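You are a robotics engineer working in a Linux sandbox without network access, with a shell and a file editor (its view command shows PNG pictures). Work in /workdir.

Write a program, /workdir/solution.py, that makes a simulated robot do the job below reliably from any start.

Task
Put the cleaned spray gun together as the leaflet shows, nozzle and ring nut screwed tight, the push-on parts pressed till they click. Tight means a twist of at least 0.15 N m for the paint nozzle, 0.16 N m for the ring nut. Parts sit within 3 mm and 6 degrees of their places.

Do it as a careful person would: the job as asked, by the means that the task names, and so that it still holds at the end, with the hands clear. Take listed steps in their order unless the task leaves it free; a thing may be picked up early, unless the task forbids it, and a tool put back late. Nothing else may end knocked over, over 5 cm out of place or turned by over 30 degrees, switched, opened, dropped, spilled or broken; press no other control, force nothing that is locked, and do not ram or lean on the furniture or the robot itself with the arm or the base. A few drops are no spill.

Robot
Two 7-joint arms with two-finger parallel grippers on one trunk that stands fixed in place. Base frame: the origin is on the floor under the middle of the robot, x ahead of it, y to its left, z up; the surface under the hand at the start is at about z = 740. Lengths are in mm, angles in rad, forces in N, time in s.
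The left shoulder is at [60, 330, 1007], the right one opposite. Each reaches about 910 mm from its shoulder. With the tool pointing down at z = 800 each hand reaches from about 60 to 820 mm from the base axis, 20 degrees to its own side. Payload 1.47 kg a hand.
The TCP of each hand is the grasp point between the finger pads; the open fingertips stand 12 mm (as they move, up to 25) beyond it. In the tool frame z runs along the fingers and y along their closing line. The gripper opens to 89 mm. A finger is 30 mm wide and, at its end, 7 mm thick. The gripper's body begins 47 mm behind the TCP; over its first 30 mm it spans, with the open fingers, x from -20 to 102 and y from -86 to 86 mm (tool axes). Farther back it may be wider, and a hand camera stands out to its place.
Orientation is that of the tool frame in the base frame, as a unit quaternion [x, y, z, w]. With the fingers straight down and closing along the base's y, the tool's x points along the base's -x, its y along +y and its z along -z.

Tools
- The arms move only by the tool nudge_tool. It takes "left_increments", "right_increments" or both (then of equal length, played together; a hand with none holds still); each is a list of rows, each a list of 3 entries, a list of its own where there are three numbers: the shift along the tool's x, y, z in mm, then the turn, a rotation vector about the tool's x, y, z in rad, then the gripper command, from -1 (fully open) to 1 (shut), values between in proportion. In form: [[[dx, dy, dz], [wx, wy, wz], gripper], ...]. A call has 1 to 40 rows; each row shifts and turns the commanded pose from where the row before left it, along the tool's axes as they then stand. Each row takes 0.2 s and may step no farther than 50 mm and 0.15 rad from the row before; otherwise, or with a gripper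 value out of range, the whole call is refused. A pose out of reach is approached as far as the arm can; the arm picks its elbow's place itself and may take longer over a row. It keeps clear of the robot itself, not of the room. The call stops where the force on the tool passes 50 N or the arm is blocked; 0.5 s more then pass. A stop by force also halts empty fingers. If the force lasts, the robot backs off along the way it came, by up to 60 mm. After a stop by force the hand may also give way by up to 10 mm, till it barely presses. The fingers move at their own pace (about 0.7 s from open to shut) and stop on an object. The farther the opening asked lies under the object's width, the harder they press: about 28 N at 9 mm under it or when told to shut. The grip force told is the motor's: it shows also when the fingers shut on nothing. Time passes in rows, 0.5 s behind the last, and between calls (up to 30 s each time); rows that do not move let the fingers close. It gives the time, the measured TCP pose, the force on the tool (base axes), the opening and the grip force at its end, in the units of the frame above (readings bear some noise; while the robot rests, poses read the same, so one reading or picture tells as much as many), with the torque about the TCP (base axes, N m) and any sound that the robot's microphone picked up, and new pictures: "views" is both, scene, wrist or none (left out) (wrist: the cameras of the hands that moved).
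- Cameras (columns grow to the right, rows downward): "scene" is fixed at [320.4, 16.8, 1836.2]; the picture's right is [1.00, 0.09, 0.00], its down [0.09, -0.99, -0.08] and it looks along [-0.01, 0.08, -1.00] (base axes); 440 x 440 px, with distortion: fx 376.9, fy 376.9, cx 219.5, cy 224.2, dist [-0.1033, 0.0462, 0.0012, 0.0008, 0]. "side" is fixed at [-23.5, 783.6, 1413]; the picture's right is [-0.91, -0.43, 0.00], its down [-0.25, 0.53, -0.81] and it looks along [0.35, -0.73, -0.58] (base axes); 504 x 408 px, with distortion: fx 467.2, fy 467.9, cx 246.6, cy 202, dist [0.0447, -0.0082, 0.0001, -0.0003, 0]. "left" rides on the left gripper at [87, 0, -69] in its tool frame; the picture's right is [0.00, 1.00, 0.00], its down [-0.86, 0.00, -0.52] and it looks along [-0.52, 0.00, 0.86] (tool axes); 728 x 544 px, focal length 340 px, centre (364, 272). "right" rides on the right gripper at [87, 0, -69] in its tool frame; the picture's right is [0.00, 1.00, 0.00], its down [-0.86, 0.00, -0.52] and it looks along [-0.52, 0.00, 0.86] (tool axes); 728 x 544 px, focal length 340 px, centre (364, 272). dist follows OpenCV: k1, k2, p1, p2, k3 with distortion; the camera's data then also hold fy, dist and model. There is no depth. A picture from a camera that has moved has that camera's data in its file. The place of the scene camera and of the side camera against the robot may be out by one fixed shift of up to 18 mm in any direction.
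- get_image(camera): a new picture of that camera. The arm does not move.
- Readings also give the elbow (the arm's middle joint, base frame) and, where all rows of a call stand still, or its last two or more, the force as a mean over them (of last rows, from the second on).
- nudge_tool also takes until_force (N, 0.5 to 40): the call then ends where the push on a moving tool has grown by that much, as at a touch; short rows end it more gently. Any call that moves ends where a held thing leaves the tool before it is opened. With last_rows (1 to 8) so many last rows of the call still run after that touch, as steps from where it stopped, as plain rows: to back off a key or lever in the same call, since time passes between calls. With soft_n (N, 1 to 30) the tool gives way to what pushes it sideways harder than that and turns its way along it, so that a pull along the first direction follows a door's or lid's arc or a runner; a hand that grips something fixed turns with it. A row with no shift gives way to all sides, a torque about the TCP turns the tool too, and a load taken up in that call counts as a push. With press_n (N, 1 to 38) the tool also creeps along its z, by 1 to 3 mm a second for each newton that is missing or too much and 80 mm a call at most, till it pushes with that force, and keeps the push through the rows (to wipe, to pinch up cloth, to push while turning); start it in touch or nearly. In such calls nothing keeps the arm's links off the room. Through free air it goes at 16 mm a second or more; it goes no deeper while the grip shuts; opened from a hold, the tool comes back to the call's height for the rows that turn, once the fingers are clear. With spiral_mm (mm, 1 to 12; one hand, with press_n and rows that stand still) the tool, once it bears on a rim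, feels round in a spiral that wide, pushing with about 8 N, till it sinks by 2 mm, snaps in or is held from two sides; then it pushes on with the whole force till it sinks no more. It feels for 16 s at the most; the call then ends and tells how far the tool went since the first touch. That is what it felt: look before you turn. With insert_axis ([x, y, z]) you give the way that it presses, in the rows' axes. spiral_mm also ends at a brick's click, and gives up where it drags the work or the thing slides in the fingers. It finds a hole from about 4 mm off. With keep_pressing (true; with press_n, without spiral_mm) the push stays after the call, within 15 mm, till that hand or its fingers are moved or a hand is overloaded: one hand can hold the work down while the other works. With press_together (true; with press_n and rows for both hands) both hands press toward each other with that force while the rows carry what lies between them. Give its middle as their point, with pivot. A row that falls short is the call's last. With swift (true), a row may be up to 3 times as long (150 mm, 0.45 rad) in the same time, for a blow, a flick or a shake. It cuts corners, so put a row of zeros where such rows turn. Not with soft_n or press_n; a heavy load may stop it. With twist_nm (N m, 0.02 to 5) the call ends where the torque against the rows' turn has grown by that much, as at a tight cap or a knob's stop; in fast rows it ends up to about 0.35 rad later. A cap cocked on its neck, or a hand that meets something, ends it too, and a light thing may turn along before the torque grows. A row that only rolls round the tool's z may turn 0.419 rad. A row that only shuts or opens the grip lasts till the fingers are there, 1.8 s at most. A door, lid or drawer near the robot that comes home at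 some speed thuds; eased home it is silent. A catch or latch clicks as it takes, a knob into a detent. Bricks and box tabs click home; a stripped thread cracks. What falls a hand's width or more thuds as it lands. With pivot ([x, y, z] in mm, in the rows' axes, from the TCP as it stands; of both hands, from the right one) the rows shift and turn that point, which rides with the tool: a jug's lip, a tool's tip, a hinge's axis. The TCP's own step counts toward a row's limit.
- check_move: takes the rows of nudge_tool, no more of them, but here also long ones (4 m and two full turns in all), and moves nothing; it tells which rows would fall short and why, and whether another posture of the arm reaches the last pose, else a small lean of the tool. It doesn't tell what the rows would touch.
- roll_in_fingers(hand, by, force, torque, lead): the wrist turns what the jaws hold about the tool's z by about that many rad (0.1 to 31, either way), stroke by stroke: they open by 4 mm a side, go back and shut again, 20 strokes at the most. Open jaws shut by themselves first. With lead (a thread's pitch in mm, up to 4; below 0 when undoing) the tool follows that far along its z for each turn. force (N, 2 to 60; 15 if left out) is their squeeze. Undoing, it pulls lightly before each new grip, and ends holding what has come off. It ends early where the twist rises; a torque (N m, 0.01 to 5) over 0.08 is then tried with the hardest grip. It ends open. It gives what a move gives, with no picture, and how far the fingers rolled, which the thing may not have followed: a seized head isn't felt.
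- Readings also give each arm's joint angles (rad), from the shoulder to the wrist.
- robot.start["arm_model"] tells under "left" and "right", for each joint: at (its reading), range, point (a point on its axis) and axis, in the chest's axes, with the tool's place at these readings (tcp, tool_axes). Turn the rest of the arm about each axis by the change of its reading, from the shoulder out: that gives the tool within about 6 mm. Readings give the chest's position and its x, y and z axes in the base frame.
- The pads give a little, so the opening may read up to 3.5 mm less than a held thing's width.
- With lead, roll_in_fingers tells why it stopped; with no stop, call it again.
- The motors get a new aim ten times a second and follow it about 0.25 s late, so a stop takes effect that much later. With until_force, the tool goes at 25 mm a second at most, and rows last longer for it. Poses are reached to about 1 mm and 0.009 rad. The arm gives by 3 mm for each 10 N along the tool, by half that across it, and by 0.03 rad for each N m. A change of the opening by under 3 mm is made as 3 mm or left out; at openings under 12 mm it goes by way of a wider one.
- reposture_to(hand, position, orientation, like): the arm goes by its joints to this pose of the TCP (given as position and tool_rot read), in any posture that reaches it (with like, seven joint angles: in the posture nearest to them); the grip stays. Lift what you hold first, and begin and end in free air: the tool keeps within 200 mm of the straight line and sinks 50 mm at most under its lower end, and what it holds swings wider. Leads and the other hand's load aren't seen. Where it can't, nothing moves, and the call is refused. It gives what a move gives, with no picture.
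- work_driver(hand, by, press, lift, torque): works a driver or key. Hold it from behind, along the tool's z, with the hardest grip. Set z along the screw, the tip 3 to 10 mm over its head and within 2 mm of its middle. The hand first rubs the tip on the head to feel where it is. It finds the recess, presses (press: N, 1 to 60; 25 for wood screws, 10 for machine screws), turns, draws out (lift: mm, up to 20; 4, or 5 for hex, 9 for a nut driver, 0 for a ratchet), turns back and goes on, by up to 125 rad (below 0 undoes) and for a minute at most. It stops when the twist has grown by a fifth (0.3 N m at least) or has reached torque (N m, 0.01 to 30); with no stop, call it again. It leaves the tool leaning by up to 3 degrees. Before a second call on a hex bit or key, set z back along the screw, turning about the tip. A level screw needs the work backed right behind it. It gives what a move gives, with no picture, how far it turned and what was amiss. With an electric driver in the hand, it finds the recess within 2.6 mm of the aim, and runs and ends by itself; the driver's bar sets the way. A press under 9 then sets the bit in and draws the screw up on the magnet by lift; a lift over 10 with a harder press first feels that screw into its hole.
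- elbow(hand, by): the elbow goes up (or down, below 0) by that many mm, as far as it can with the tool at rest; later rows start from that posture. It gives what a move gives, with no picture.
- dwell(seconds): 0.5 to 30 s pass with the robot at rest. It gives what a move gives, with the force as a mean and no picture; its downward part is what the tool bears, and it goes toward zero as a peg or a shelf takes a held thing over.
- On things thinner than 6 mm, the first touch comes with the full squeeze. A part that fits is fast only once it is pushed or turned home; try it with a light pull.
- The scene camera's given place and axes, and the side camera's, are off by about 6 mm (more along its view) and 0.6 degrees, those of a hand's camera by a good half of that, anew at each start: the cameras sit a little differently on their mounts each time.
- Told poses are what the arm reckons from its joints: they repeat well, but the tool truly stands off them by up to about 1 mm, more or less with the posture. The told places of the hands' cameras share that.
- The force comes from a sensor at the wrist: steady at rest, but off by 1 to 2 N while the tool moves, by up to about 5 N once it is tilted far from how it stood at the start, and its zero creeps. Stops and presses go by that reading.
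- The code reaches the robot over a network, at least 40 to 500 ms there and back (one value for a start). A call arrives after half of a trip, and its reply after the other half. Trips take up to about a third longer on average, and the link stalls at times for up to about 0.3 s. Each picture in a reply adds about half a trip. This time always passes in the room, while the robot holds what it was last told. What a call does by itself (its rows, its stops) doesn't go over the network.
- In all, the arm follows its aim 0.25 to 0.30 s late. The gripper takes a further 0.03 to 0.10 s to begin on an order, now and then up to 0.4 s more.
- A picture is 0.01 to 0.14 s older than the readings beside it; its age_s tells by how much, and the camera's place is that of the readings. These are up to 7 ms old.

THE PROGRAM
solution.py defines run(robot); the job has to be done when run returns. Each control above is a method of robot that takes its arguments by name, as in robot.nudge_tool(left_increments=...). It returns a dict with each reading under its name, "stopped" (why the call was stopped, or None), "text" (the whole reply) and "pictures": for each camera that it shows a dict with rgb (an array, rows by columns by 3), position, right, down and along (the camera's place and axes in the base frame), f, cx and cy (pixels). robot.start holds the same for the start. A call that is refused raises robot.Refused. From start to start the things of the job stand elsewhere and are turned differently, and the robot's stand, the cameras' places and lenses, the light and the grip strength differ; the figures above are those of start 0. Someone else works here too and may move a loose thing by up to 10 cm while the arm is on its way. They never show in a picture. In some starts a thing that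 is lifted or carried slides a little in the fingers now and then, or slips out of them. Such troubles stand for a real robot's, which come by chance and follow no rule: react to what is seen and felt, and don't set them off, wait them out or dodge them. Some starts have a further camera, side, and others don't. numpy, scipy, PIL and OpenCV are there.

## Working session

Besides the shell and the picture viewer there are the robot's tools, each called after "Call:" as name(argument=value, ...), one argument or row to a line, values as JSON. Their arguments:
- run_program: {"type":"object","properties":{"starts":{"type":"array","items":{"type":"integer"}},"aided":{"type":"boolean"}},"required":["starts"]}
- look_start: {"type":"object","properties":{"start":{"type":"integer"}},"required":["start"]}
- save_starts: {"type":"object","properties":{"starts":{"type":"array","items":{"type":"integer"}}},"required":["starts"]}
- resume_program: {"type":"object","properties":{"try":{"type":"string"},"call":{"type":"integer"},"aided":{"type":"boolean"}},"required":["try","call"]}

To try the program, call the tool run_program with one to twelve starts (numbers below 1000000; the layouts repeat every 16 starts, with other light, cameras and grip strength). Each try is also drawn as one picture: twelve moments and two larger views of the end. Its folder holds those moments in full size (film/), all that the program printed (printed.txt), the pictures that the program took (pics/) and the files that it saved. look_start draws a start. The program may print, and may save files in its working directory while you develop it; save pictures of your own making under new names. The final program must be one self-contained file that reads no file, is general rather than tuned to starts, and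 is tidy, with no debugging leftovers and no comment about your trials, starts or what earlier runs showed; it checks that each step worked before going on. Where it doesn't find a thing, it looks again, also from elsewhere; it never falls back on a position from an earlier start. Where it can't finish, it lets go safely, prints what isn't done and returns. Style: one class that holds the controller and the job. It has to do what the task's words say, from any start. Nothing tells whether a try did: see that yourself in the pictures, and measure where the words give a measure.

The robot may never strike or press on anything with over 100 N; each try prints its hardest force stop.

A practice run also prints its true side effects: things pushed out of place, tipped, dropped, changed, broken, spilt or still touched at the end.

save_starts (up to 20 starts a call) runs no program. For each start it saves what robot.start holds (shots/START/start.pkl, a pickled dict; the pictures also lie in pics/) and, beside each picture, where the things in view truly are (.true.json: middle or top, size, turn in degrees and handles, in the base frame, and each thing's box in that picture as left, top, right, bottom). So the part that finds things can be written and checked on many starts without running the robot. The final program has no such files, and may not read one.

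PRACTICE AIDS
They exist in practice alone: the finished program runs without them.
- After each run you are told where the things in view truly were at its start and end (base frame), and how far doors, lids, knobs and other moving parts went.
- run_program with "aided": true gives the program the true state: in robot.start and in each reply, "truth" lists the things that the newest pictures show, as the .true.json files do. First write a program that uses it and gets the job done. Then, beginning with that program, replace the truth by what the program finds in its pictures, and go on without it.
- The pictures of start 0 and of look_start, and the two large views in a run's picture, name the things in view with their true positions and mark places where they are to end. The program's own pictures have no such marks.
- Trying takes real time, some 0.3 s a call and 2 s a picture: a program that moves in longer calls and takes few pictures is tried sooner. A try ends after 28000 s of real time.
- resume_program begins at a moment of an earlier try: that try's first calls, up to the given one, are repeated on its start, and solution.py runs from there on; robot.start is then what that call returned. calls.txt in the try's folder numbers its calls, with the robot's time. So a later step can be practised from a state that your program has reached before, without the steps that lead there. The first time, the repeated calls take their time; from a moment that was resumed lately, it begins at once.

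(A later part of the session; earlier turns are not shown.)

```bash
cd /workdir; cat src/e_controller.py src/f_bench.py src/g_finding.py
```

```text
class Hold(NamedTuple):
    """A part in the fingers; poses are in the tool frame."""
    name: str
    pose: np.ndarray
    seen: np.ndarray    # as a picture alone gives it, less surely along the line of sight
    score: float        # how well that picture agreed


class Setback(Exception):
    """A step didn't work out."""


class Assembler:
    """Drives both arms and puts the spray gun together."""

    def __init__(self, robot):
        self.robot = robot
        self.reading = dict(robot.start)
        self.arm_model = robot.start["arm_model"]
        self.bias = {hand: np.zeros(3) for hand in HANDS}
        self.aim = {hand: self.tool(hand) for hand in HANDS}
        self.opening = {hand: OPEN for hand in HANDS}
        self.camera = {hand: MOUNT for hand in HANDS}
        self.correction = {hand: np.eye(4) for hand in HANDS}
        self.offset = {hand: np.zeros(3) for hand in HANDS}
        self.grey = {hand: np.float32([128, 128, 128]) for hand in HANDS}
        self.parked = set()
        self.hand = "left"      # the hand at work
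        self.hold = None
        self.balks = 0          # how often the part has been offered to the gun in this hold
        self.clicked = self.laid_down = False
        self.gun = None
        self.leaflet = []
        self.loose = {}         # poses of the parts on the bench
        self.strayed = {}       # where the missing ones were last known
        self.doubted = []       # the parts that have seemed moved of late
        self.misses = []        # and the places at which the fingers have missed them
        self.fitted = {}        # poses of the parts on the gun
        self.done = []

    # ------------------------------------------------------------ readings

    def call(self, name, **arguments):
        reply = getattr(self.robot, name)(**arguments)
        self.reading.update(reply)
        self.clicked |= any(sound in str(reply.get("heard")) for sound in ("snap", "click"))
        return reply

    def tool(self, hand):
        turn = Rotation.from_quat(self.reading[hand + "_tool_rot"]).as_rotvec()
        return frame(self.reading[hand + "_position"] + self.bias[hand], turn)

    def width(self, hand):
        return self.reading[hand + "_grip_width"]

    def force(self, hand):
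        return np.array(self.reading[hand + "_contact_force"])

    def look(self, hand):
        """A view from the hand's camera, whose pose also gives the best reading of the tool's."""
        picture = self.call("get_image", camera=hand)["pictures"][hand]
        view = make_view(picture, self.offset[hand], self.camera[hand], self.correction[hand], self.width(hand))
        view["tints"] = tints(view, self.grey[hand])
        self.aim[hand] = view["tool"]
        self.bias[hand] = view["tool"][:3, 3] - self.reading[hand + "_position"]
        return view

    # ------------------------------------------------------------ motion

    def wrist(self, hand, tool):
        """Where the wrist is, from the shoulder."""
        return apply(tool, (0, 0, -247)) - self.arm_model[hand]["point"][0] - self.reading["chest position"]

    def bearing(self, hand, tool):
        x, y, _ = self.wrist(hand, tool)
        return np.arctan2(y, x)

    def grip_command(self, hand):
        return float(np.clip(1 - 2 * self.opening[hand] / OPEN, -1, 1))

    def path(self, hand, waypoints, step, turn_step):
        """Poses through the waypoints, turning the way round that keeps the wrist off its stop."""
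        wrist = np.sign(self.arm_model[hand]["axis"][6][2]) * self.reading[hand + "_joint angles"][6]
        poses = [self.aim[hand]]
        for goal in waypoints:
            start = poses[-1]
            (lean0, azimuth0), (lean1, azimuth1) = lean_and_azimuth(start), lean_and_azimuth(goal)
            swept = wrap(self.bearing(hand, goal) - self.bearing(hand, start))
            turn = wrap(azimuth1 - azimuth0)
            if abs(turn) > 0.3:
                turn = wrap(wrist + turn - swept) - wrist + swept
            wrist += turn - swept
            shift = goal[:3, 3] - start[:3, 3]
            count = int(np.ceil(max(norm(shift) / step, (abs(turn) + norm(lean1 - lean0)) / turn_step, 0.5)))
            poses += [frame(start[:3, 3] + t * shift, lean0 + t * (lean1 - lean0))
                      @ pointing_down((0, 0, 0), azimuth0 + t * turn) for t in np.arange(1, count + 1) / count]
            if count > 2 and goal is not waypoints[-1]:
                poses.append(goal)
        return poses

    def rows(self, hand, poses):
        changes = [inv(a) @ b for a, b in zip(poses, poses[1:])]
        return [[change[:3, 3].tolist(), turn_of(change).tolist(), self.grip_command(hand)] for change in changes]

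    def reachable(self, hand, waypoints):
        rows = self.rows(hand, self.path(hand, waypoints, 150.0, 0.5))
        try:
            return "every row is in reach" in self.robot.check_move(**{hand + "_increments": rows})["text"]
        except self.robot.Refused:
            return False

    def move(self, hand, waypoints, step=45.0, **options):
        """Go through the waypoints; tells whether the hand got to the last."""
        self.parked.discard(hand)
        for _ in range(3):
            rows = self.rows(hand, self.path(hand, waypoints, step, 0.14))
            for first in range(0, len(rows), 40):
                reply = self.call("nudge_tool", **{hand + "_increments": rows[first:first + 40]}, **options)
                if reply["stopped"]:
                    break
            if self.hold or "left the tool" not in str(reply["stopped"]):
                break
            self.aim[hand] = self.tool(hand)
        goal, tool = waypoints[-1], self.tool(hand)
        miss = inv(goal) @ tool
        arrived = not reply["stopped"] and norm(miss[:3, 3]) < 6 and norm(turn_of(miss)) < 0.04
        self.aim[hand] = goal if arrived else tool
        return arrived

    def shift(self, hand, by):
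        """One step of the commanded pose, which the hand needn't follow; tells whether it ran to its end."""
        poses = self.aim[hand], shifted(self.aim[hand], by)
        stopped = self.call("nudge_tool", **{hand + "_increments": self.rows(hand, poses)})["stopped"]
        self.aim[hand] = self.tool(hand) if stopped else poses[1]
        return not stopped or not self.hold and "left the tool" in stopped

    def grip(self, hand, width):
        self.opening[hand] = width
        self.call("nudge_tool", **{hand + "_increments": self.rows(hand, [np.eye(4)] * 2)})
        return self.width(hand)

    def reposture(self, hand, position, lean=0.0):
        """Go by the joints to a pose high over the table, with the elbow up and the wrist mid-range."""
        goal = pointing_down(position, 0.0, lean)
        sense = np.sign(self.arm_model[hand]["axis"][0][2])
        like = [sense * self.bearing(hand, goal), -0.7, 0.0, 2.4, 0.0, 1.2, 0.0]
        self.call("reposture_to", hand=hand, position=list(map(float, position)), like=like,
                  orientation=Rotation.from_matrix(goal[:3, :3]).as_quat().tolist())
        self.aim[hand] = self.tool(hand)
        self.parked.discard(hand)

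    def park(self, hand):
        if hand not in self.parked:
            self.move(hand, [raised(self.aim[hand], 1070)])
            self.reposture(hand, (380, 420 if hand == "left" else -400, 1090))
            self.parked.add(hand)

    # ------------------------------------------------------------ the gun

    def find_gun(self, view):
        guesses = [frame(spot, yaw * UP) @ frame((0, y, 0)) for spot in teal_spots(view)
                   for yaw in radians([0, -15, 15, -30, 30]) for y in (-50, 0, 50)]
        return stand_on_table(GUN + GUN_REST, guesses, view)

    def find_leaflet(self, view):
        """Find the leaflet that stands behind the gun, to keep clear of it."""
        guesses = [self.gun @ frame((x, y, 0), yaw * UP) for x in (120, 180, 240) for y in range(-150, 101, 50)
                   for yaw in radians(np.arange(-24, 25, 4))]
        pose, score = stand_on_table(LEAFLET, guesses, view)
        self.leaflet = placed(LEAFLET_ROOM, pose) if score > 0.3 else []

    def calibrate(self, hand):
        """Look at the gun from round about, to learn where it stands and how the camera sits on its mount."""
        sightings, forward = [], []
        ahead = self.bearing(hand, pointing_down(self.gun[:3, 3], 0))
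        goals = [pointing_down(self.gun[:3, 3] + (0, y, 215), 0, LOOKING) for y in (-110, 110)]
        goals += [pointing_down(self.gun[:3, 3] + 195 * UP, ahead + azimuth, lean) @ frame((40 * lean, 0, 0)) for
                  azimuth, lean in radians([(0, 0), (60, 25), (120, 0), (120, 25), (-60, 25), (-120, 0), (-120, 25)])]
        for goal in goals:
            self.move(hand, [goal])
            view = self.look(hand)
            forward.append(self.bias[hand][2] / view["told"][2, 2])
            pose = slide(GUN, self.gun, view, 24, cover=placed(GUN_REST, self.gun))[0]
            pose = fit(GUN, pose, [view], (10, 10, 10, 0.03, 0.03, 0.03), placed(GUN_REST, pose),
                       (6, 4, 3, 2, 1.5, 1.5))
            if support(GUN, pose, [view], placed(GUN_REST, pose))[0] > 0.35:
                sightings.append((view["told"], inv(view["pose"]) @ pose))
        if len(sightings) < 4:
            raise Setback("the gun isn't seen clearly")
        self.camera[hand] = MOUNT @ frame(np.median(forward) * UP)
        self.correction[hand], gun = hand_eye(sightings, self.gun)
        return gun

    # ------------------------------------------------------------ finding the parts

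    def cover(self, without=None):
        """What may hide a part."""
        shape = placed(GUN + GUN_REST[1:] + HOLDERS, self.gun)
        for name, pose in {**self.loose, **self.fitted}.items():
            if name != without:
                shape += placed(PARTS[name].shape, pose)
        return shape

    def in_holder(self, name, pose):
        if name not in IN_HOLDER:
            return False
        home = self.gun @ IN_HOLDER[name]
        return norm(middle_of(name, home) - middle_of(name, pose)) < 8 and abs(pose[:3, 2] @ home[:3, 2]) > 0.97

    def over_its_seat(self, name, pose):
        x, y, height = apply(inv(self.gun @ PARTS[name].seat), middle_of(name, pose))
        return np.hypot(x, y) < 15 and height > -5

    def resting_poses(self, name, pose):
        """Yield poses near one in which a part may rest, each with the tilt that it leaves open."""
        middle, axis, floor = middle_of(name, pose), pose[:3, 2], packed(self.floor())

        def set_along(direction):
            return frame(middle, swing(axis, direction * np.sign(axis @ direction))) @ shifted(pose, -middle)

        if self.in_holder(name, pose):
            home = self.gun @ IN_HOLDER[name]
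            level = shifted(set_along(home[:3, 2]), (middle_of(name, home) - middle) * UP)
            yield level, 0.03 if name == GASKET else 0.005
            return
        for way, tilt in [(set_along(UP), 0.001)] * int(abs(axis[2]) > 0.8) + [(pose, 0.1)]:
            resting = lowered(name, way, floor)
            if abs(resting[2, 3] - way[2, 3]) < 7:
                yield resting, tilt
                if tilt < 0.1 and overhang(name, resting, floor)[0] > -3:
                    yield tipped(name, resting, floor), 0.04

    def locate(self, name, pose, views):
        """The pose of a part that lies about as given, and the views' support for it, less if it couldn't rest so."""
        shape, cover, floor = PARTS[name].shape, self.cover(name), packed(self.floor())
        if name == CAP:
            pose = horns_found(pose, views)
        pose = fit(shape, pose, views, (4, 4, 1, 0.1, 0.1, 0.15), cover, (4, 3, 2))
        found = []
        for resting, tilt in self.resting_poses(name, pose):
            resting = fit(shape, resting, views, (4, 4, 0.1, tilt, tilt, 0.1), cover, (3, 2, 1.5))
            doubt = 0.03 * (tilt == 0.1 and abs(resting[2, 2]) > 0.8)
            doubt += 0.12 * (not rests(name, resting, floor) and not self.in_holder(name, resting))
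            found.append((resting, support(shape, resting, views, cover)[0] - doubt))
        if not found:
            pose = fit(shape, pose, views, (4, 4, 4, 0.15, 0.15, 0.15), cover)
            found.append((pose, support(shape, pose, views, cover)[0] - 0.1))
        return max(found, key=lambda item: item[1])

    def spots(self, names, views):
        """For each part, the places on the bench at which the views agree best on its colour."""
        grid = np.stack(np.meshgrid(np.arange(-228, 350, 3.0), np.arange(-398, 560, 3.0), 16), -1)[:, :, 0]
        points = apply(self.gun, grid.reshape(-1, 3))
        cover = hull(self.cover(), 2) + placed(SCREWS + NEIGHBOURS, self.gun) + self.leaflet
        votes, voters = np.zeros((len(names), len(points))), np.full(len(points), 0.3)
        for view in views:
            weights = 1 - norm(points[:, :2] - view["pose"][:2, 3], axis=1) / 330
            near = np.flatnonzero(weights > 0)
            pixels = project(view, points[near])[0]
            seen = in_sight(view, onto_level(view, pixels, self.gun[2, 3] + 2), cover, 20)
            near, pixels = near[seen], pixels[seen]
            voters[near] += weights[near]
            votes[:, near] += weights[near] * [tinted(view, name, pixels) for name in names]
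        found = {}
        for name, shares in zip(names, votes / voters):
            size = radius_of(name) + max(radius_of(name), length_of(name) / 2)
            shares = cv2.GaussianBlur(shares.reshape(grid.shape[:2]) ** 2, (0, 0), size / 9)
            least = max(0.004, shares.max() * (0.02 if TINTS[name] is GREY else 0.1))
            peaks = np.flatnonzero((shares == cv2.dilate(shares, np.ones((11, 11)))) & (shares > least))
            found[name] = points[peaks[np.argsort(-shares.ravel()[peaks])[:8]]]
        return found

    def guesses(self, name, spot):
        """The poses in which a part may lie about a spot."""
        floor = packed(self.floor())
        return [lowered(name, shifted(attitude, spot - apply(attitude, skin(name))[:, 2].min() * UP), floor)
                for attitude in attitudes(name)]

    def recognise(self, name, guesses, views):
        """How well the nearest views show a part near one of the guesses, in outline and colour, and its pose."""
        shape, middle = PARTS[name].shape, middle_of(name, guesses[0])
        cover = [solid for solid in self.cover(name) if distances(packed([solid]), middle[None], 110)[0] < 110]
        around = middle + surface([block((-12, -12, 12), (12, 12, 13))], 12)
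        views = sorted(views, key=lambda view: norm(view["pose"][:2, 3] - middle[:2])
                       + 300 * (1 - in_sight(view, around, cover, 30).mean()))[:3]
        swept = [sweep(shape[:1], guess, views, 10 + length_of(name) / 8, cover) for guess in guesses]
        others = packed(self.obstacles(name)[len(hull(GUN[:4])):])
        found = [(0.0, guesses[0])]
        for guess, _ in sorted(swept, key=lambda item: -item[1])[:3] + swept[:1]:
            pose, score = self.locate(name, guess, views)
            pose = right_way_round(name, pose, views)
            points = apply(pose, skin(name))
            if distances(others, points, 1).min() > -3 and sum(in_sight(view, points, cover).mean() for view in views) > 0.5:
                found.append((score + overlap(name, pose, views, cover) / 2 + 0.04 * (pose[2, 2] > 0.8), pose))
        return max(found, key=lambda item: item[0])

    def overlook(self, hand, point):
        """A view of the bench from high over a point, or as near to that as the arm and the leaflet allow."""
        x, y, _ = self.gun[:3, 3]
        eye = np.clip(point[0], 322, x + 190), np.clip(point[1], y - 330, y + 400), TABLE_HEIGHT + 320
        tool = pointing_down((0, 0, 0), 0, np.interp(eye[0], (322, 400), (0, LOOKING)))
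        with suppress(Setback):
            self.travel(hand, shifted(tool, eye - (tool @ MOUNT)[:3, 3]))
        if self.opening[hand] < OPEN:
            self.grip(hand, OPEN)
        view = self.look(hand)
        table = apply(self.gun, list(product(range(-220, 150, 12), range(-390, 440, 12), [0])))
        table = table[in_sight(view, table, placed(GUN + GUN_REST + MATS, self.gun))]
        self.grey[hand] = np.median(sample(view["rgb"], project(view, table)[0]), axis=0)
        view["tints"] = tints(view, self.grey[hand])
        return view

    def miss(self, name, pose):
        """Note that a part isn't where it was thought to be."""
        self.loose.pop(name, None)
        self.strayed[name] = pose
        self.misses.append((name, middle_of(name, pose)))

    def times_missed(self, name, pose):
        return sum(other == name and norm(place - middle_of(name, pose)) < 12 for other, place in self.misses)

    def watch(self, view, point):
        """See that the loose parts round a point are still in their places."""
        moved = []
        for name, pose in self.loose.items():
            near = norm(middle_of(name, pose) - point) < 200
            if near and self.doubted.count(name) < 2:
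                cover = self.cover(name)
                if in_sight(view, apply(pose, skin(name)), cover, 30).mean() > 0.6:
                    score = slide(PARTS[name].shape, pose, view, 4, cover=cover)[1]
                    print('   watch', name, '%.2f' % score)
                    moved += [name] * int(score < 0.26)
        if moved:
            self.strayed.update({name: self.loose.pop(name) for name in moved})
            self.doubted += moved
            self.search()
            raise Setback("something has been moved")

    def identify(self, views):
        """Find missing parts in some views; parts of one colour share out the places so that they suit best."""
        def candidate(name, guesses):
            score, pose = self.recognise(name, guesses, views)
            print('   candidate', name, '%.2f' % score, middle_of(name, pose) - self.gun[:3, 3], pose[:3, 2])
            return score - 0.08 * self.times_missed(name, pose), name, pose

        def merit(choice):
            places = [middle_of(name, pose) for _, name, pose in choice if pose is not None]
            return sum(score for score, _, _ in choice) - sum(norm(a - b) < 20 for a, b in combinations(places, 2))

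        def accept(choice):
            for _, name, pose in sorted(choice, key=lambda item: item[0]):
                if pose is not None:
                    self.loose[name] = pose
                    self.strayed.pop(name, None)

        unmoved = [candidate(name, [pose]) for name, pose in self.strayed.items() if pose is not None]
        unmoved += [candidate(name, [self.gun @ pose]) for name, pose in IN_HOLDER.items() if name in self.strayed]
        accept([item for item in unmoved if item[0] > 0.8])
        for grey in (False, True):
            names = [name for name in self.strayed if (TINTS[name] is GREY) == grey]
            spots = self.spots(names, views) if names else {}
            for tint in dict.fromkeys(TINTS[name] for name in names):
                options = [[(0.45, name, None)] + [item for item in unmoved if item[1] == name]
                           + [candidate(name, self.guesses(name, spot)) for spot in spots[name]]
                           for name in names if TINTS[name] == tint]
                accept(max(product(*options), key=merit))

    def lookouts(self):
        """Yield lists of points to look down from: round the last known places, then over the whole bench."""
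        if all(pose is not None for pose in self.strayed.values()):
            yield [middle_of(name, pose) + offset for name, pose in self.strayed.items()
                   for offset in ((80, 0, 0), (-50, 80, 0), (-50, -80, 0))]
        yield apply(self.gun, list(product((120, -110), (400, 250, 100, -80, -250), [0])))
        yield apply(self.gun, list(product((190, 10, -170), (330, 170, 10, -160, -330), [0])))

    def search(self):
        """Look for the missing parts, ever more widely."""
        for points in self.lookouts():
            if not self.strayed:
                return
            order = sorted(points, key=lambda point: point[1], reverse=self.hand == "left")
            self.identify([self.overlook("left" if point[1] > 120 else "right" if point[1] < -120 else self.hand, point)
                           for point in order])
```

```bash
cd /workdir; cat src/h_planning.py src/j_job.py src/z_run.py; cat devbase.py tmp/full.py tmp/drop.py
```

```text
    # ------------------------------------------------------------ planning

    def floor(self):
        return placed(TABLE + MATS + HOLDERS + GUN_REST[:1], self.gun)

    def obstacles(self, without=None):
        shape = placed(hull(GUN[:4]) + GUN_REST[1:] + NEIGHBOURS, self.gun) + self.leaflet
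        for name, pose in {**self.loose, **self.fitted}.items():
            if name != without:
                shape += placed(hull(PARTS[name].shape), pose)
        return shape

    def awkwardness(self, hand, tool):
        """A cost for a leaning tool, a wrist near its stop or the shoulder, and a reach across to the other side."""
        lean = lean_of(tool)
        twist = np.degrees(abs(wrap(lean_and_azimuth(tool)[1] - self.bearing(hand, tool))))
        across = tool[1, 3] * (-1 if hand == "left" else 1)
        folded = 280 - norm(self.wrist(hand, tool))
        return (lean / 12 + (lean / 35) ** 2 + twist / 300 + (max(twist - 110, 0) / 25) ** 2
                + max(across + 50, 0) / 150 + (max(folded, 0) / 35) ** 2)

    def seatings(self, hand, name, held):
        """Yield (cost, tool pose) for letting go of a held part on the gun, cheapest first."""
        part = PARTS[name]
        seat = self.gun @ part.seat @ frame((0, 0, part.short))
        poses = [seat, seat @ frame(turn=np.pi * UP)] if name == CAP else spun(seat)
        tools = [pose @ inv(held) for pose in poses]
        solids = packed(self.obstacles(name) + self.floor())

        def cost(tool):
            way = [shifted(tool, back * seat[:3, 2]) for back in (16 if name == GASKET else 5, part.lead + 15)] + [backed(tool, RETREAT)]
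            return crowding(clearance(solids, way, part.width + 8)), tool

        return cheapest([(self.awkwardness(hand, tool), tool) for tool in tools if lean_of(tool) < 100], cost)

    def free_spot(self, name):
        """A level place on the bench with room all round."""
        spots = apply(self.gun, [(x, y, 0) for x in range(-160, 121, 20) for y in range(-180, 401, 20)])
        around = (spots[:, None] + (length_of(name) / 2 + 25) * circle(12) + 40 * UP).reshape(-1, 3)
        heights = 40 - distances(packed(self.floor()), around, 45).reshape(len(spots), -1)
        room = distances(packed(self.obstacles(name) + placed(HOLDERS, self.gun)), spots + 20 * UP, 90)
        best = (room - 50 * np.ptp(heights, axis=1) - 0.03 * norm(spots - self.gun[:3, 3], axis=1)).argmax()
        return spots[best] + heights[best].max() * UP

    def layings(self, hand, name, held, spot):
        """Yield (cost, tool pose) for setting a held part down at a spot, as near to its seat's bearing as may be."""
        part = PARTS[name]
        radius, length = radius_of(name), length_of(name)
        poses = [frame(spot + radius * UP, (0, 0, yaw)) @ frame(turn=(np.pi / 2, 0, 0)) @ frame(-length / 2 * UP)
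                 for yaw in radians(np.arange(0, 360, 45))] if name != SEAL else []
        poses += [frame(spot)] if length < 9 * radius else []
        options = []
        for pose in poses:
            turn = angle_between(pose[:3, 2], (self.gun @ part.seat)[:3, 2])
            tools = [turned_pose @ inv(held) for turned_pose in spun(pose)]
            options += [(self.awkwardness(hand, tool) + 2 * turn, tool) for tool in tools if tool[2, 2] < -0.45]
        solids, floor = packed(self.obstacles(name)), packed(self.floor())

        def cost(tool):
            if clearance(floor, [shifted(tool, UP)], part.width + 6) < 0:
                return np.inf, None
            return crowding(clearance(solids, [tool, backed(tool, RETREAT)], part.width + 10)), tool

        return cheapest(options, cost)

    def lift(self, name, tool, pose, solids):
        """The cost and the shifts of the freest way to lift a part: off its seat, or up and back along the tool."""
        if self.over_its_seat(name, pose):
            seat = self.gun @ PARTS[name].seat
            return 0, [max(PARTS[name].lead + 6 - (inv(seat) @ pose)[2, 3], 3) * seat[:3, 2]]
        load, ways = apply(pose, skin(name))[::5], []
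        for rise in (12, 3, 25):
            shifts = [rise * UP - back * tool[:3, 2] for back in (0, 10, 20, 35, 55)]
            gap = distances(solids, (load + np.array(shifts)[:, None]).reshape(-1, 3), 2).min()
            room = min(clearance(solids, [shifted(tool, by) for by in shifts[1:]], PARTS[name].width), max(6 + 2 * gap, 1.5))
            ways.append((crowding(room), len(ways), shifts[::4]))
            if room > 7:
                break
        return min(ways)[::2]

    def grasps(self, name, direct):
        """Yield (cost, (hand, grasp, hold, goal)) for a loose part, best first; goal: on the gun if direct."""
        part, pose = PARTS[name], self.loose[name]
        shape = self.obstacles(name)
        solids, floor, everything = packed(shape), packed(self.floor()), packed(shape + self.floor())
        middle, spot = middle_of(name, pose)[None], None if direct else self.free_spot(name)

        @lru_cache(None)
        def onward(hand, held):
            held = np.reshape(held, (4, 4))
            goals = self.seatings(hand, name, held) if direct else self.layings(hand, name, held, spot)
            return next(goals, (np.inf, None))

        def cost(option):
            hand, slant, turned_pose = option
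            index = firmest_hold(name, turned_pose, slant, everything, direct)
            if index is None:
                return np.inf, None
            held, firmness = holds(name, slant)[0][index], holds(name, slant)[1][index]
            tool = turned_pose @ inv(held)
            hover = backed(tool, HOVER)
            way = [backed(tool, by) for by in (0, 20, 40)] + [shifted(hover, up * UP) for up in (0, 40, 80, 140)]
            extra = crowding(clearance(solids, way, part.width + 10))
            if extra == np.inf or clearance(floor, [backed(tool, 4)], part.width + 10) < 1:
                return np.inf, None
            extra += self.lift(name, tool, turned_pose, everything)[0]
            extra += 8 * (1 - firmness) + 3 * hidden(shape, middle, (hover @ MOUNT)[:3, 3])[0]
            held = inv(tool) @ pose if name == CAP else held
            further, goal = onward(hand, tuple(held.flat))
            return extra + further, (hand, tool, held, goal)

        options = []
        for way_up in [pose, reversed_pose(name, pose)] if name in REVERSIBLE else [pose]:
            for slant in (0, 180) if name == GASKET else range(-90, 91, 15) if direct else range(-180, 180, 15):
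                for turned_pose in spun(way_up):
                    tool = turned_pose @ inv(holds(name, slant)[0][0])
                    if lean_of(tool) < 62:
                        options += [(self.awkwardness(hand, tool), (hand, slant, turned_pose)) for hand in HANDS]
        return cheapest(options, cost)

    def plan_pick(self, name):
        """The hand, its pose and its hold for taking a part, and whether that hold can put it on the gun."""
        for direct, limit in ((True, 40 if self.laid_down or name == SEAL else 16), (False, 30), (True, 60)):
            for cost, (hand, tool, held, goal) in islice(self.grasps(name, direct), 25):
                if cost > limit:
                    break
                self.take_over(hand)
                hover = backed(tool, HOVER)
                way = [raised(hover, HIGH), hover, tool, raised(tool, HIGH), raised(goal, HIGH), goal]
                if self.reachable(hand, way + [backed(goal, RETREAT + 15)]):
                    return hand, tool, held, direct
        self.miss(name, self.loose[name])
        raise Setback("there is no way to take it")

    def from_above(self, hands, name, point, width, azimuths=radians(np.arange(0, 360, 15))):
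        """The cost, hand and pose of the handiest upright tool whose fingers end at a point."""
        solids, floor = packed(self.obstacles(name)), packed(self.floor())
        options = []
        for azimuth in azimuths:
            tool = pointing_down(point + fingertip(width) * UP, azimuth)
            cost = min(crowding(clearance(solids, [shifted(tool, 3 * UP)], width)), 99)
            cost += 99 * (clearance(floor, [shifted(tool, UP)], width) < 0)
            options += [(cost + self.awkwardness(hand, tool), hand, tool) for hand in hands]
        return min(options, key=lambda option: option[0])

    def route(self, hand, goal):
        """Waypoints to a goal, by the lowest height at which the hand and its load clear everything."""
        start, hold = self.aim[hand], self.hold
        solids = packed(self.obstacles() + self.floor())
        load = apply(hold.pose, surface(PARTS[hold.name].shape, 6)) if hold else np.zeros((1, 3))

        def room(tool):
            return clearance(solids, [tool], self.width(hand), distances(solids, apply(tool, load), 15).min())

        needed = min(room(start), room(goal)) - 1
        for height in TABLE_HEIGHT + np.arange(135, 340, 25):
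            waypoints = [raised(start, height), raised(goal, height), goal]
            if all(room(tool) >= needed for tool in self.path(hand, waypoints, 25, 0.2)):
                break
        return waypoints

    def take_over(self, hand):
        """Give the work to a hand, unwound if its wrist has bent over, and get the other out of its way."""
        self.park(HANDS[hand == "left"])
        if self.reading[hand + "_joint angles"][5] < 0 and not self.hold:
            self.park(hand)
        self.hand = hand

    def go(self, hand, waypoints):
        """Move through free air."""
        if not self.move(hand, waypoints, 40):
            raise Setback("the hand didn't get there")

    def travel(self, hand, goal):
        """Go to a pose by a clear route; where the arm falls short, it sets out afresh from its parking place."""
        self.take_over(hand)
        if not self.move(hand, self.route(hand, goal), 40):
            if self.reading["stopped"]:
                raise Setback("the hand was stopped on its way")
            self.park(hand)
            self.go(hand, self.route(hand, goal))

    # ------------------------------------------------------------ the job

    def set_up(self):
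        """Find the gun, learn how both cameras sit, and look the bench over."""
        self.take_over("left")
        self.grip("left", OPEN)
        for position in ((420, 100), (420, -50), (420, 300), (520, 100)):
            self.reposture("left", (*position, 1060), LOOKING)
            view = self.look("left")
            self.gun, score = self.find_gun(view)
            if score > 0.3:
                break
        else:
            raise Setback("the gun isn't in sight")
        for hand in HANDS:
            self.take_over(hand)
            self.go(hand, [pointing_down(self.gun[:3, 3] + 320 * UP, 0)])
            gun = self.calibrate(hand)
            if hand == "left":
                self.gun = gun
                self.find_leaflet(dict(view, pose=view["told"] @ self.correction[hand]))
            else:
                self.offset[hand] = self.gun[:3, 3] - gun[:3, 3]
        self.strayed = dict.fromkeys(PARTS)
        self.search()

    def find(self, name):
        """Make sure of a part's whereabouts; one that was last seen over its seat may have dropped onto it."""
        last = self.strayed.get(name)
        if last is not None and self.over_its_seat(name, last):
            self.travel(self.hand, backed(self.over_seat(self.hand, name, length_of(name), OPEN), RETREAT + 10))
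            self.grip(self.hand, OPEN)
            with suppress(Setback):
                self.check_seat(self.hand, name, leeway_of(name))
        self.search()
        if name in self.strayed:
            raise Setback("it isn't to be found")

    def regroup(self, name):
        """After a setback: see whether the hand still has the part, and lift it clear."""
        hand = self.hand
        try:
            view = self.look(hand)
            if self.hold:
                self.check_grip() if name == SEAL else self.held_in(view)
        except Setback:
            self.grip(hand, max(self.width(hand), PARTS[name].width) + 9)
        if not self.hold and self.aim[hand][2, 3] < HIGH:
            self.move(hand, [backed(self.aim[hand], 30)], 15)

    def mount(self, name):
        """Get one part onto the gun and fast, each time taking the step that its state asks for."""
        self.doubted, self.misses, self.laid_down, self.clicked = [], [], False, False
        setback = "it takes too many steps"
        for _ in range(STEPS):
            try:
                if name in self.fitted:
                    return self.make_fast(self.hand, name)
                if self.hold:
                    self.put_on(self.hand)
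                elif name in self.strayed:
                    self.find(name)
                elif name == SEAL:
                    self.pick_seal()
                else:
                    self.pick(name)
            except Setback as error:
                setback = error
                print('SETBACK', name, error)
                self.regroup(name)
        raise Setback(f"{name}: {setback}")

    def stand_clear(self):
        """Set down what is still held and take both hands away."""
        if self.hold:
            try:
                self.lay_down(self.hand)
            except Setback:
                self.regroup(self.hold.name if self.hold else next(iter(PARTS)))
        for hand in (self.hand, HANDS[self.hand == "left"]):
            self.park(hand)

    def assemble(self):
        try:
            self.set_up()
            for name in PARTS:
                self.mount(name)
                self.done.append(name)
            print("The spray gun is put together.")
        except (Setback, self.robot.Refused) as error:
            print(f"Stopped ({error}). Not done: {', '.join(name for name in PARTS if name not in self.done)}.")
        self.stand_clear()


def run(robot):
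    Assembler(robot).assemble()
import os,pickle,sys,time,traceback
np.set_printoptions(suppress=True,precision=2,linewidth=200)
class Dev(Assembler):
    n=0; calls=0; verbose=True
    def __init__(s,robot):
        s.out=sys.stdout; sys.stdout=open('log.txt','w',buffering=1); os.makedirs('my',exist_ok=True); s.t0=time.time()
        robot.start.setdefault('arm_model',None)
        super().__init__(robot)
    def look(s,hand,tag=''):
        v=super().look(hand); p=s.reading['pictures'][hand]; s.truth=s.reading.get('truth'); s.n+=1
        q=dict(p); q['rgb']=None
        tag=tag or '_'+sys._getframe(1).f_code.co_name+'_'+getattr(s,'now','')
        name=f'my/{s.n:03d}{tag}'
        cv2.imwrite(name+'.png',np.asarray(p['rgb'])[:,:,::-1])
        pickle.dump(dict(pic=q,truth=s.truth,hand=hand,width=s.width(hand),offset=s.offset[hand],camera=s.camera[hand],correction=s.correction[hand],gun=s.gun,tool=s.tool(hand),loose=dict(s.loose),fitted=dict(s.fitted),held=tuple(s.hold) if s.hold else None,leaflet=s.leaflet,grey=s.grey[hand]),open(name+'.pkl','wb'))
        if s.verbose: print('look',hand,name,'bias',s.bias[hand])
        v['n']=s.n
        return v
    def call(s,name,**k):
        r=super().call(name,**k); s.calls+=1
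        if name not in('get_image',):
            import re
            extra=[l for l in r['text'].split('\n') if not re.match(r'(time|left|right|chest|stops so far)[ _:]',l) and l.strip()]
            if extra: print('   >>',name,' | '.join(extra)[:400])
        return r
    def reachable(s,h,w):
        s.calls+=1; ok=super().reachable(h,w)
        if not ok: print('unreachable',h,[(p[:3,3].round().tolist(),np.degrees(lean_and_azimuth(p)[1]).round()) for p in w[-3:]])
        return ok
    def checkpoint(s,name):
        s.call('dwell',seconds=0.5)
        pickle.dump({k:v for k,v in s.__dict__.items() if k not in('robot','out','reading')},open(f'my/ck_{name}.ck','wb'));print('CHECKPOINT',name,s.calls,s.reading['time'])
    def restore(s,f):
        s.__dict__.update(pickle.load(open(f,'rb')));s.t0=time.time()
    def true(s,name,show=True):
        t=[t for t in s.truth or [] if t['name']==name]
        if t and show: print('TRUTH',name,np.array(t[0]['centre'])-s.gun[:3,3],'foot/top',np.array(t[0]['foot_top_z'])-740,'tilt',t[0]['tilt'],'yaw',t[0]['yaw'])
        return t[0] if t else None
    def move(s,h,w,*a,**k):
        ok=super().move(h,w,*a,**k)
        if s.verbose or not ok: print('move',h,ok,w[-1][:3,3],s.tool(h)[:3,3]-w[-1][:3,3],s.force(h),k or '',s.reading['stopped'] or '',s.reading[h+'_joint angles'] if not ok else '')
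        return ok
    def grip(s,h,w):
        r=super().grip(h,w)
        if s.verbose: print('grip',h,round(w,1),r,s.reading[h+'_grasp_force'],s.force(h))
        return r
class Full(Dev):
    def cmp(s,name,pose,tag):
        t=s.true(name,False)
        if t: print('  CMP',tag,name,'err',middle_of(name,pose)-t['centre'],'tilt est %.1f true %.1f'%(np.degrees(angle_between(pose[:3,2],UP)),t['tilt']))
    def mount(s,name):
        s.now=name.split()[1]; print('=====',name,'t=%.0f real=%.0f'%(s.reading['time'],time.time()-s.t0)); s.checkpoint(s.now)
        super().mount(name)
    def plan_pick(s,name):
        t=time.time(); r=super().plan_pick(name); h,tool,held,direct=r
        print('  plan',name,h,'direct',direct,'lean %.0f az %.0f'%(lean_of(tool),np.degrees(lean_and_azimuth(tool)[1])),'held',held[:3,3],held[:3,2],'%.1fs'%(time.time()-t)); return r
    def close_on(s,h,name):
        s.cmp(name,s.loose[name],'located'); super().close_on(h,name); s.cmp(name,s.tool(h)@s.hold.pose,'gripped w=%.1f s0=%.2f'%(s.width(h),s.hold.score))
    def held_in(s,v):
        old=s.hold; p=super().held_in(v)
        if s.hold is not old: print('  SLID',(s.hold.pose-old.pose)[:3,3],'%.1f deg'%np.degrees(angle_between(s.hold.pose[:3,2],old.pose[:3,2])))
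        s.cmp(s.hold.name,p,'held w=%.1f s0=%.2f'%(s.width(s.hand),s.hold.score)); return p
    def on_seat(s,name,v):
        t=s.true(name,False)
        if t: print('  TRUE seat miss',np.array(t['centre'])-middle_of(name,s.gun@PARTS[name].seat),'tilt',t['tilt'],'yaw',t['yaw'])
        return super().on_seat(name,v)
    def search(s):
        if s.strayed: print('  SEARCH',list(s.strayed))
        super().search()
    def set_up(s):
        super().set_up(); print('gun',s.gun[:3,3],turn_of(s.gun)*1000,'offset',s.offset['right'],'leaflet',bool(s.leaflet))
def run(robot):
    j=Full(robot)
    try:
        if RESUME:
            j.restore(RESUME[0]); j.reading=dict(robot.start); j.done=list(j.fitted)
            if 'grey' not in pickle.load(open(RESUME[0],'rb')): j.grey={'left':np.float32([160,162,160]),'right':np.float32([155,150,137])}
            for name in PARTS:
                if name not in j.done and name.split()[1] not in RESUME[1:]: j.mount(name); j.done.append(name)
                elif name not in j.done: break
            j.stand_clear()
        else: j.assemble()
    except Exception: traceback.print_exc(file=sys.stdout)
    print('END t=%.0f real=%.0f'%(j.reading['time'],time.time()-j.t0))
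    sys.stdout=j.out
    L=[l.strip()[:90] for l in open('log.txt') if l.startswith(('SETBACK','Stopped','The spray','END','Traceback'))]
    print(' | '.join(dict.fromkeys(L)).replace('SETBACK ','')[-500:])
RESUME=None
exec(open('/workdir/tmp/full.py').read().split('def run(')[0])
class Drop(Full):
    """dev only: lets each listed part fall once while it is carried"""
    pending=False
    def mount(s,name):
        s.pending=name.split()[1] in DROPS
        s.rng=np.random.default_rng(abs(int(s.gun[0,3]*1000))+len(s.done)+SEED)
        super().mount(name)
    def travel(s,h,goal):
        if s.pending and s.hold and sys._getframe(1).f_code.co_name in('bring','thread_seal'):
            s.pending=False; poses=s.path(h,s.route(h,goal),40,0.14)
            k=max(2,int(len(poses)*s.rng.uniform(0.25,0.8))); rows=s.rows(h,poses[:k+2]); old=s.opening[h]
            for r in rows[-2:]: r[2]=float(1-2*(s.width(h)+14)/OPEN)
            s.call('nudge_tool',**{h+'_increments':rows[-40:]}); s.aim[h]=s.tool(h); s.grip(h,0); s.look(h)
            print('  DROPPED at',s.tool(h)[:3,3]-s.gun[:3,3]); s.true(s.hold.name)
            raise Setback('(drop)')
        super().travel(h,goal)
CHAINS=[['fan knob'],['air filter','filter cover'],list(PARTS)[3:10],[GASKET],[TUBE,STRAINER]]
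def run(robot):
    j=Drop(robot);bad=[]
    try:
        if RESUME: j.restore(RESUME[0]); j.reading=dict(robot.start); j.done=list(j.fitted)
        else: j.set_up()
        for chain in CHAINS:
            for name in chain:
                if name in j.done: continue
                if RESUME and name.split()[1] in RESUME[1:]: raise StopIteration
                try: j.mount(name); j.done.append(name)
                except Setback as e:
                    print('FAILED',e); j.true(name); bad.append(str(e)); j.stand_clear(); j.strayed.pop(name,None); break
    except StopIteration: pass
    except Exception: traceback.print_exc(file=sys.stdout); bad.append('CRASH')
    print('END t=%.0f real=%.0f'%(j.reading['time'],time.time()-j.t0))
    sys.stdout=j.out; print('FAILED:',bad,'t=%.0f'%j.reading['time'])
RESUME=None;SEED=0
DROPS=[n.split()[1] for n in PARTS if n!=GASKET]
```

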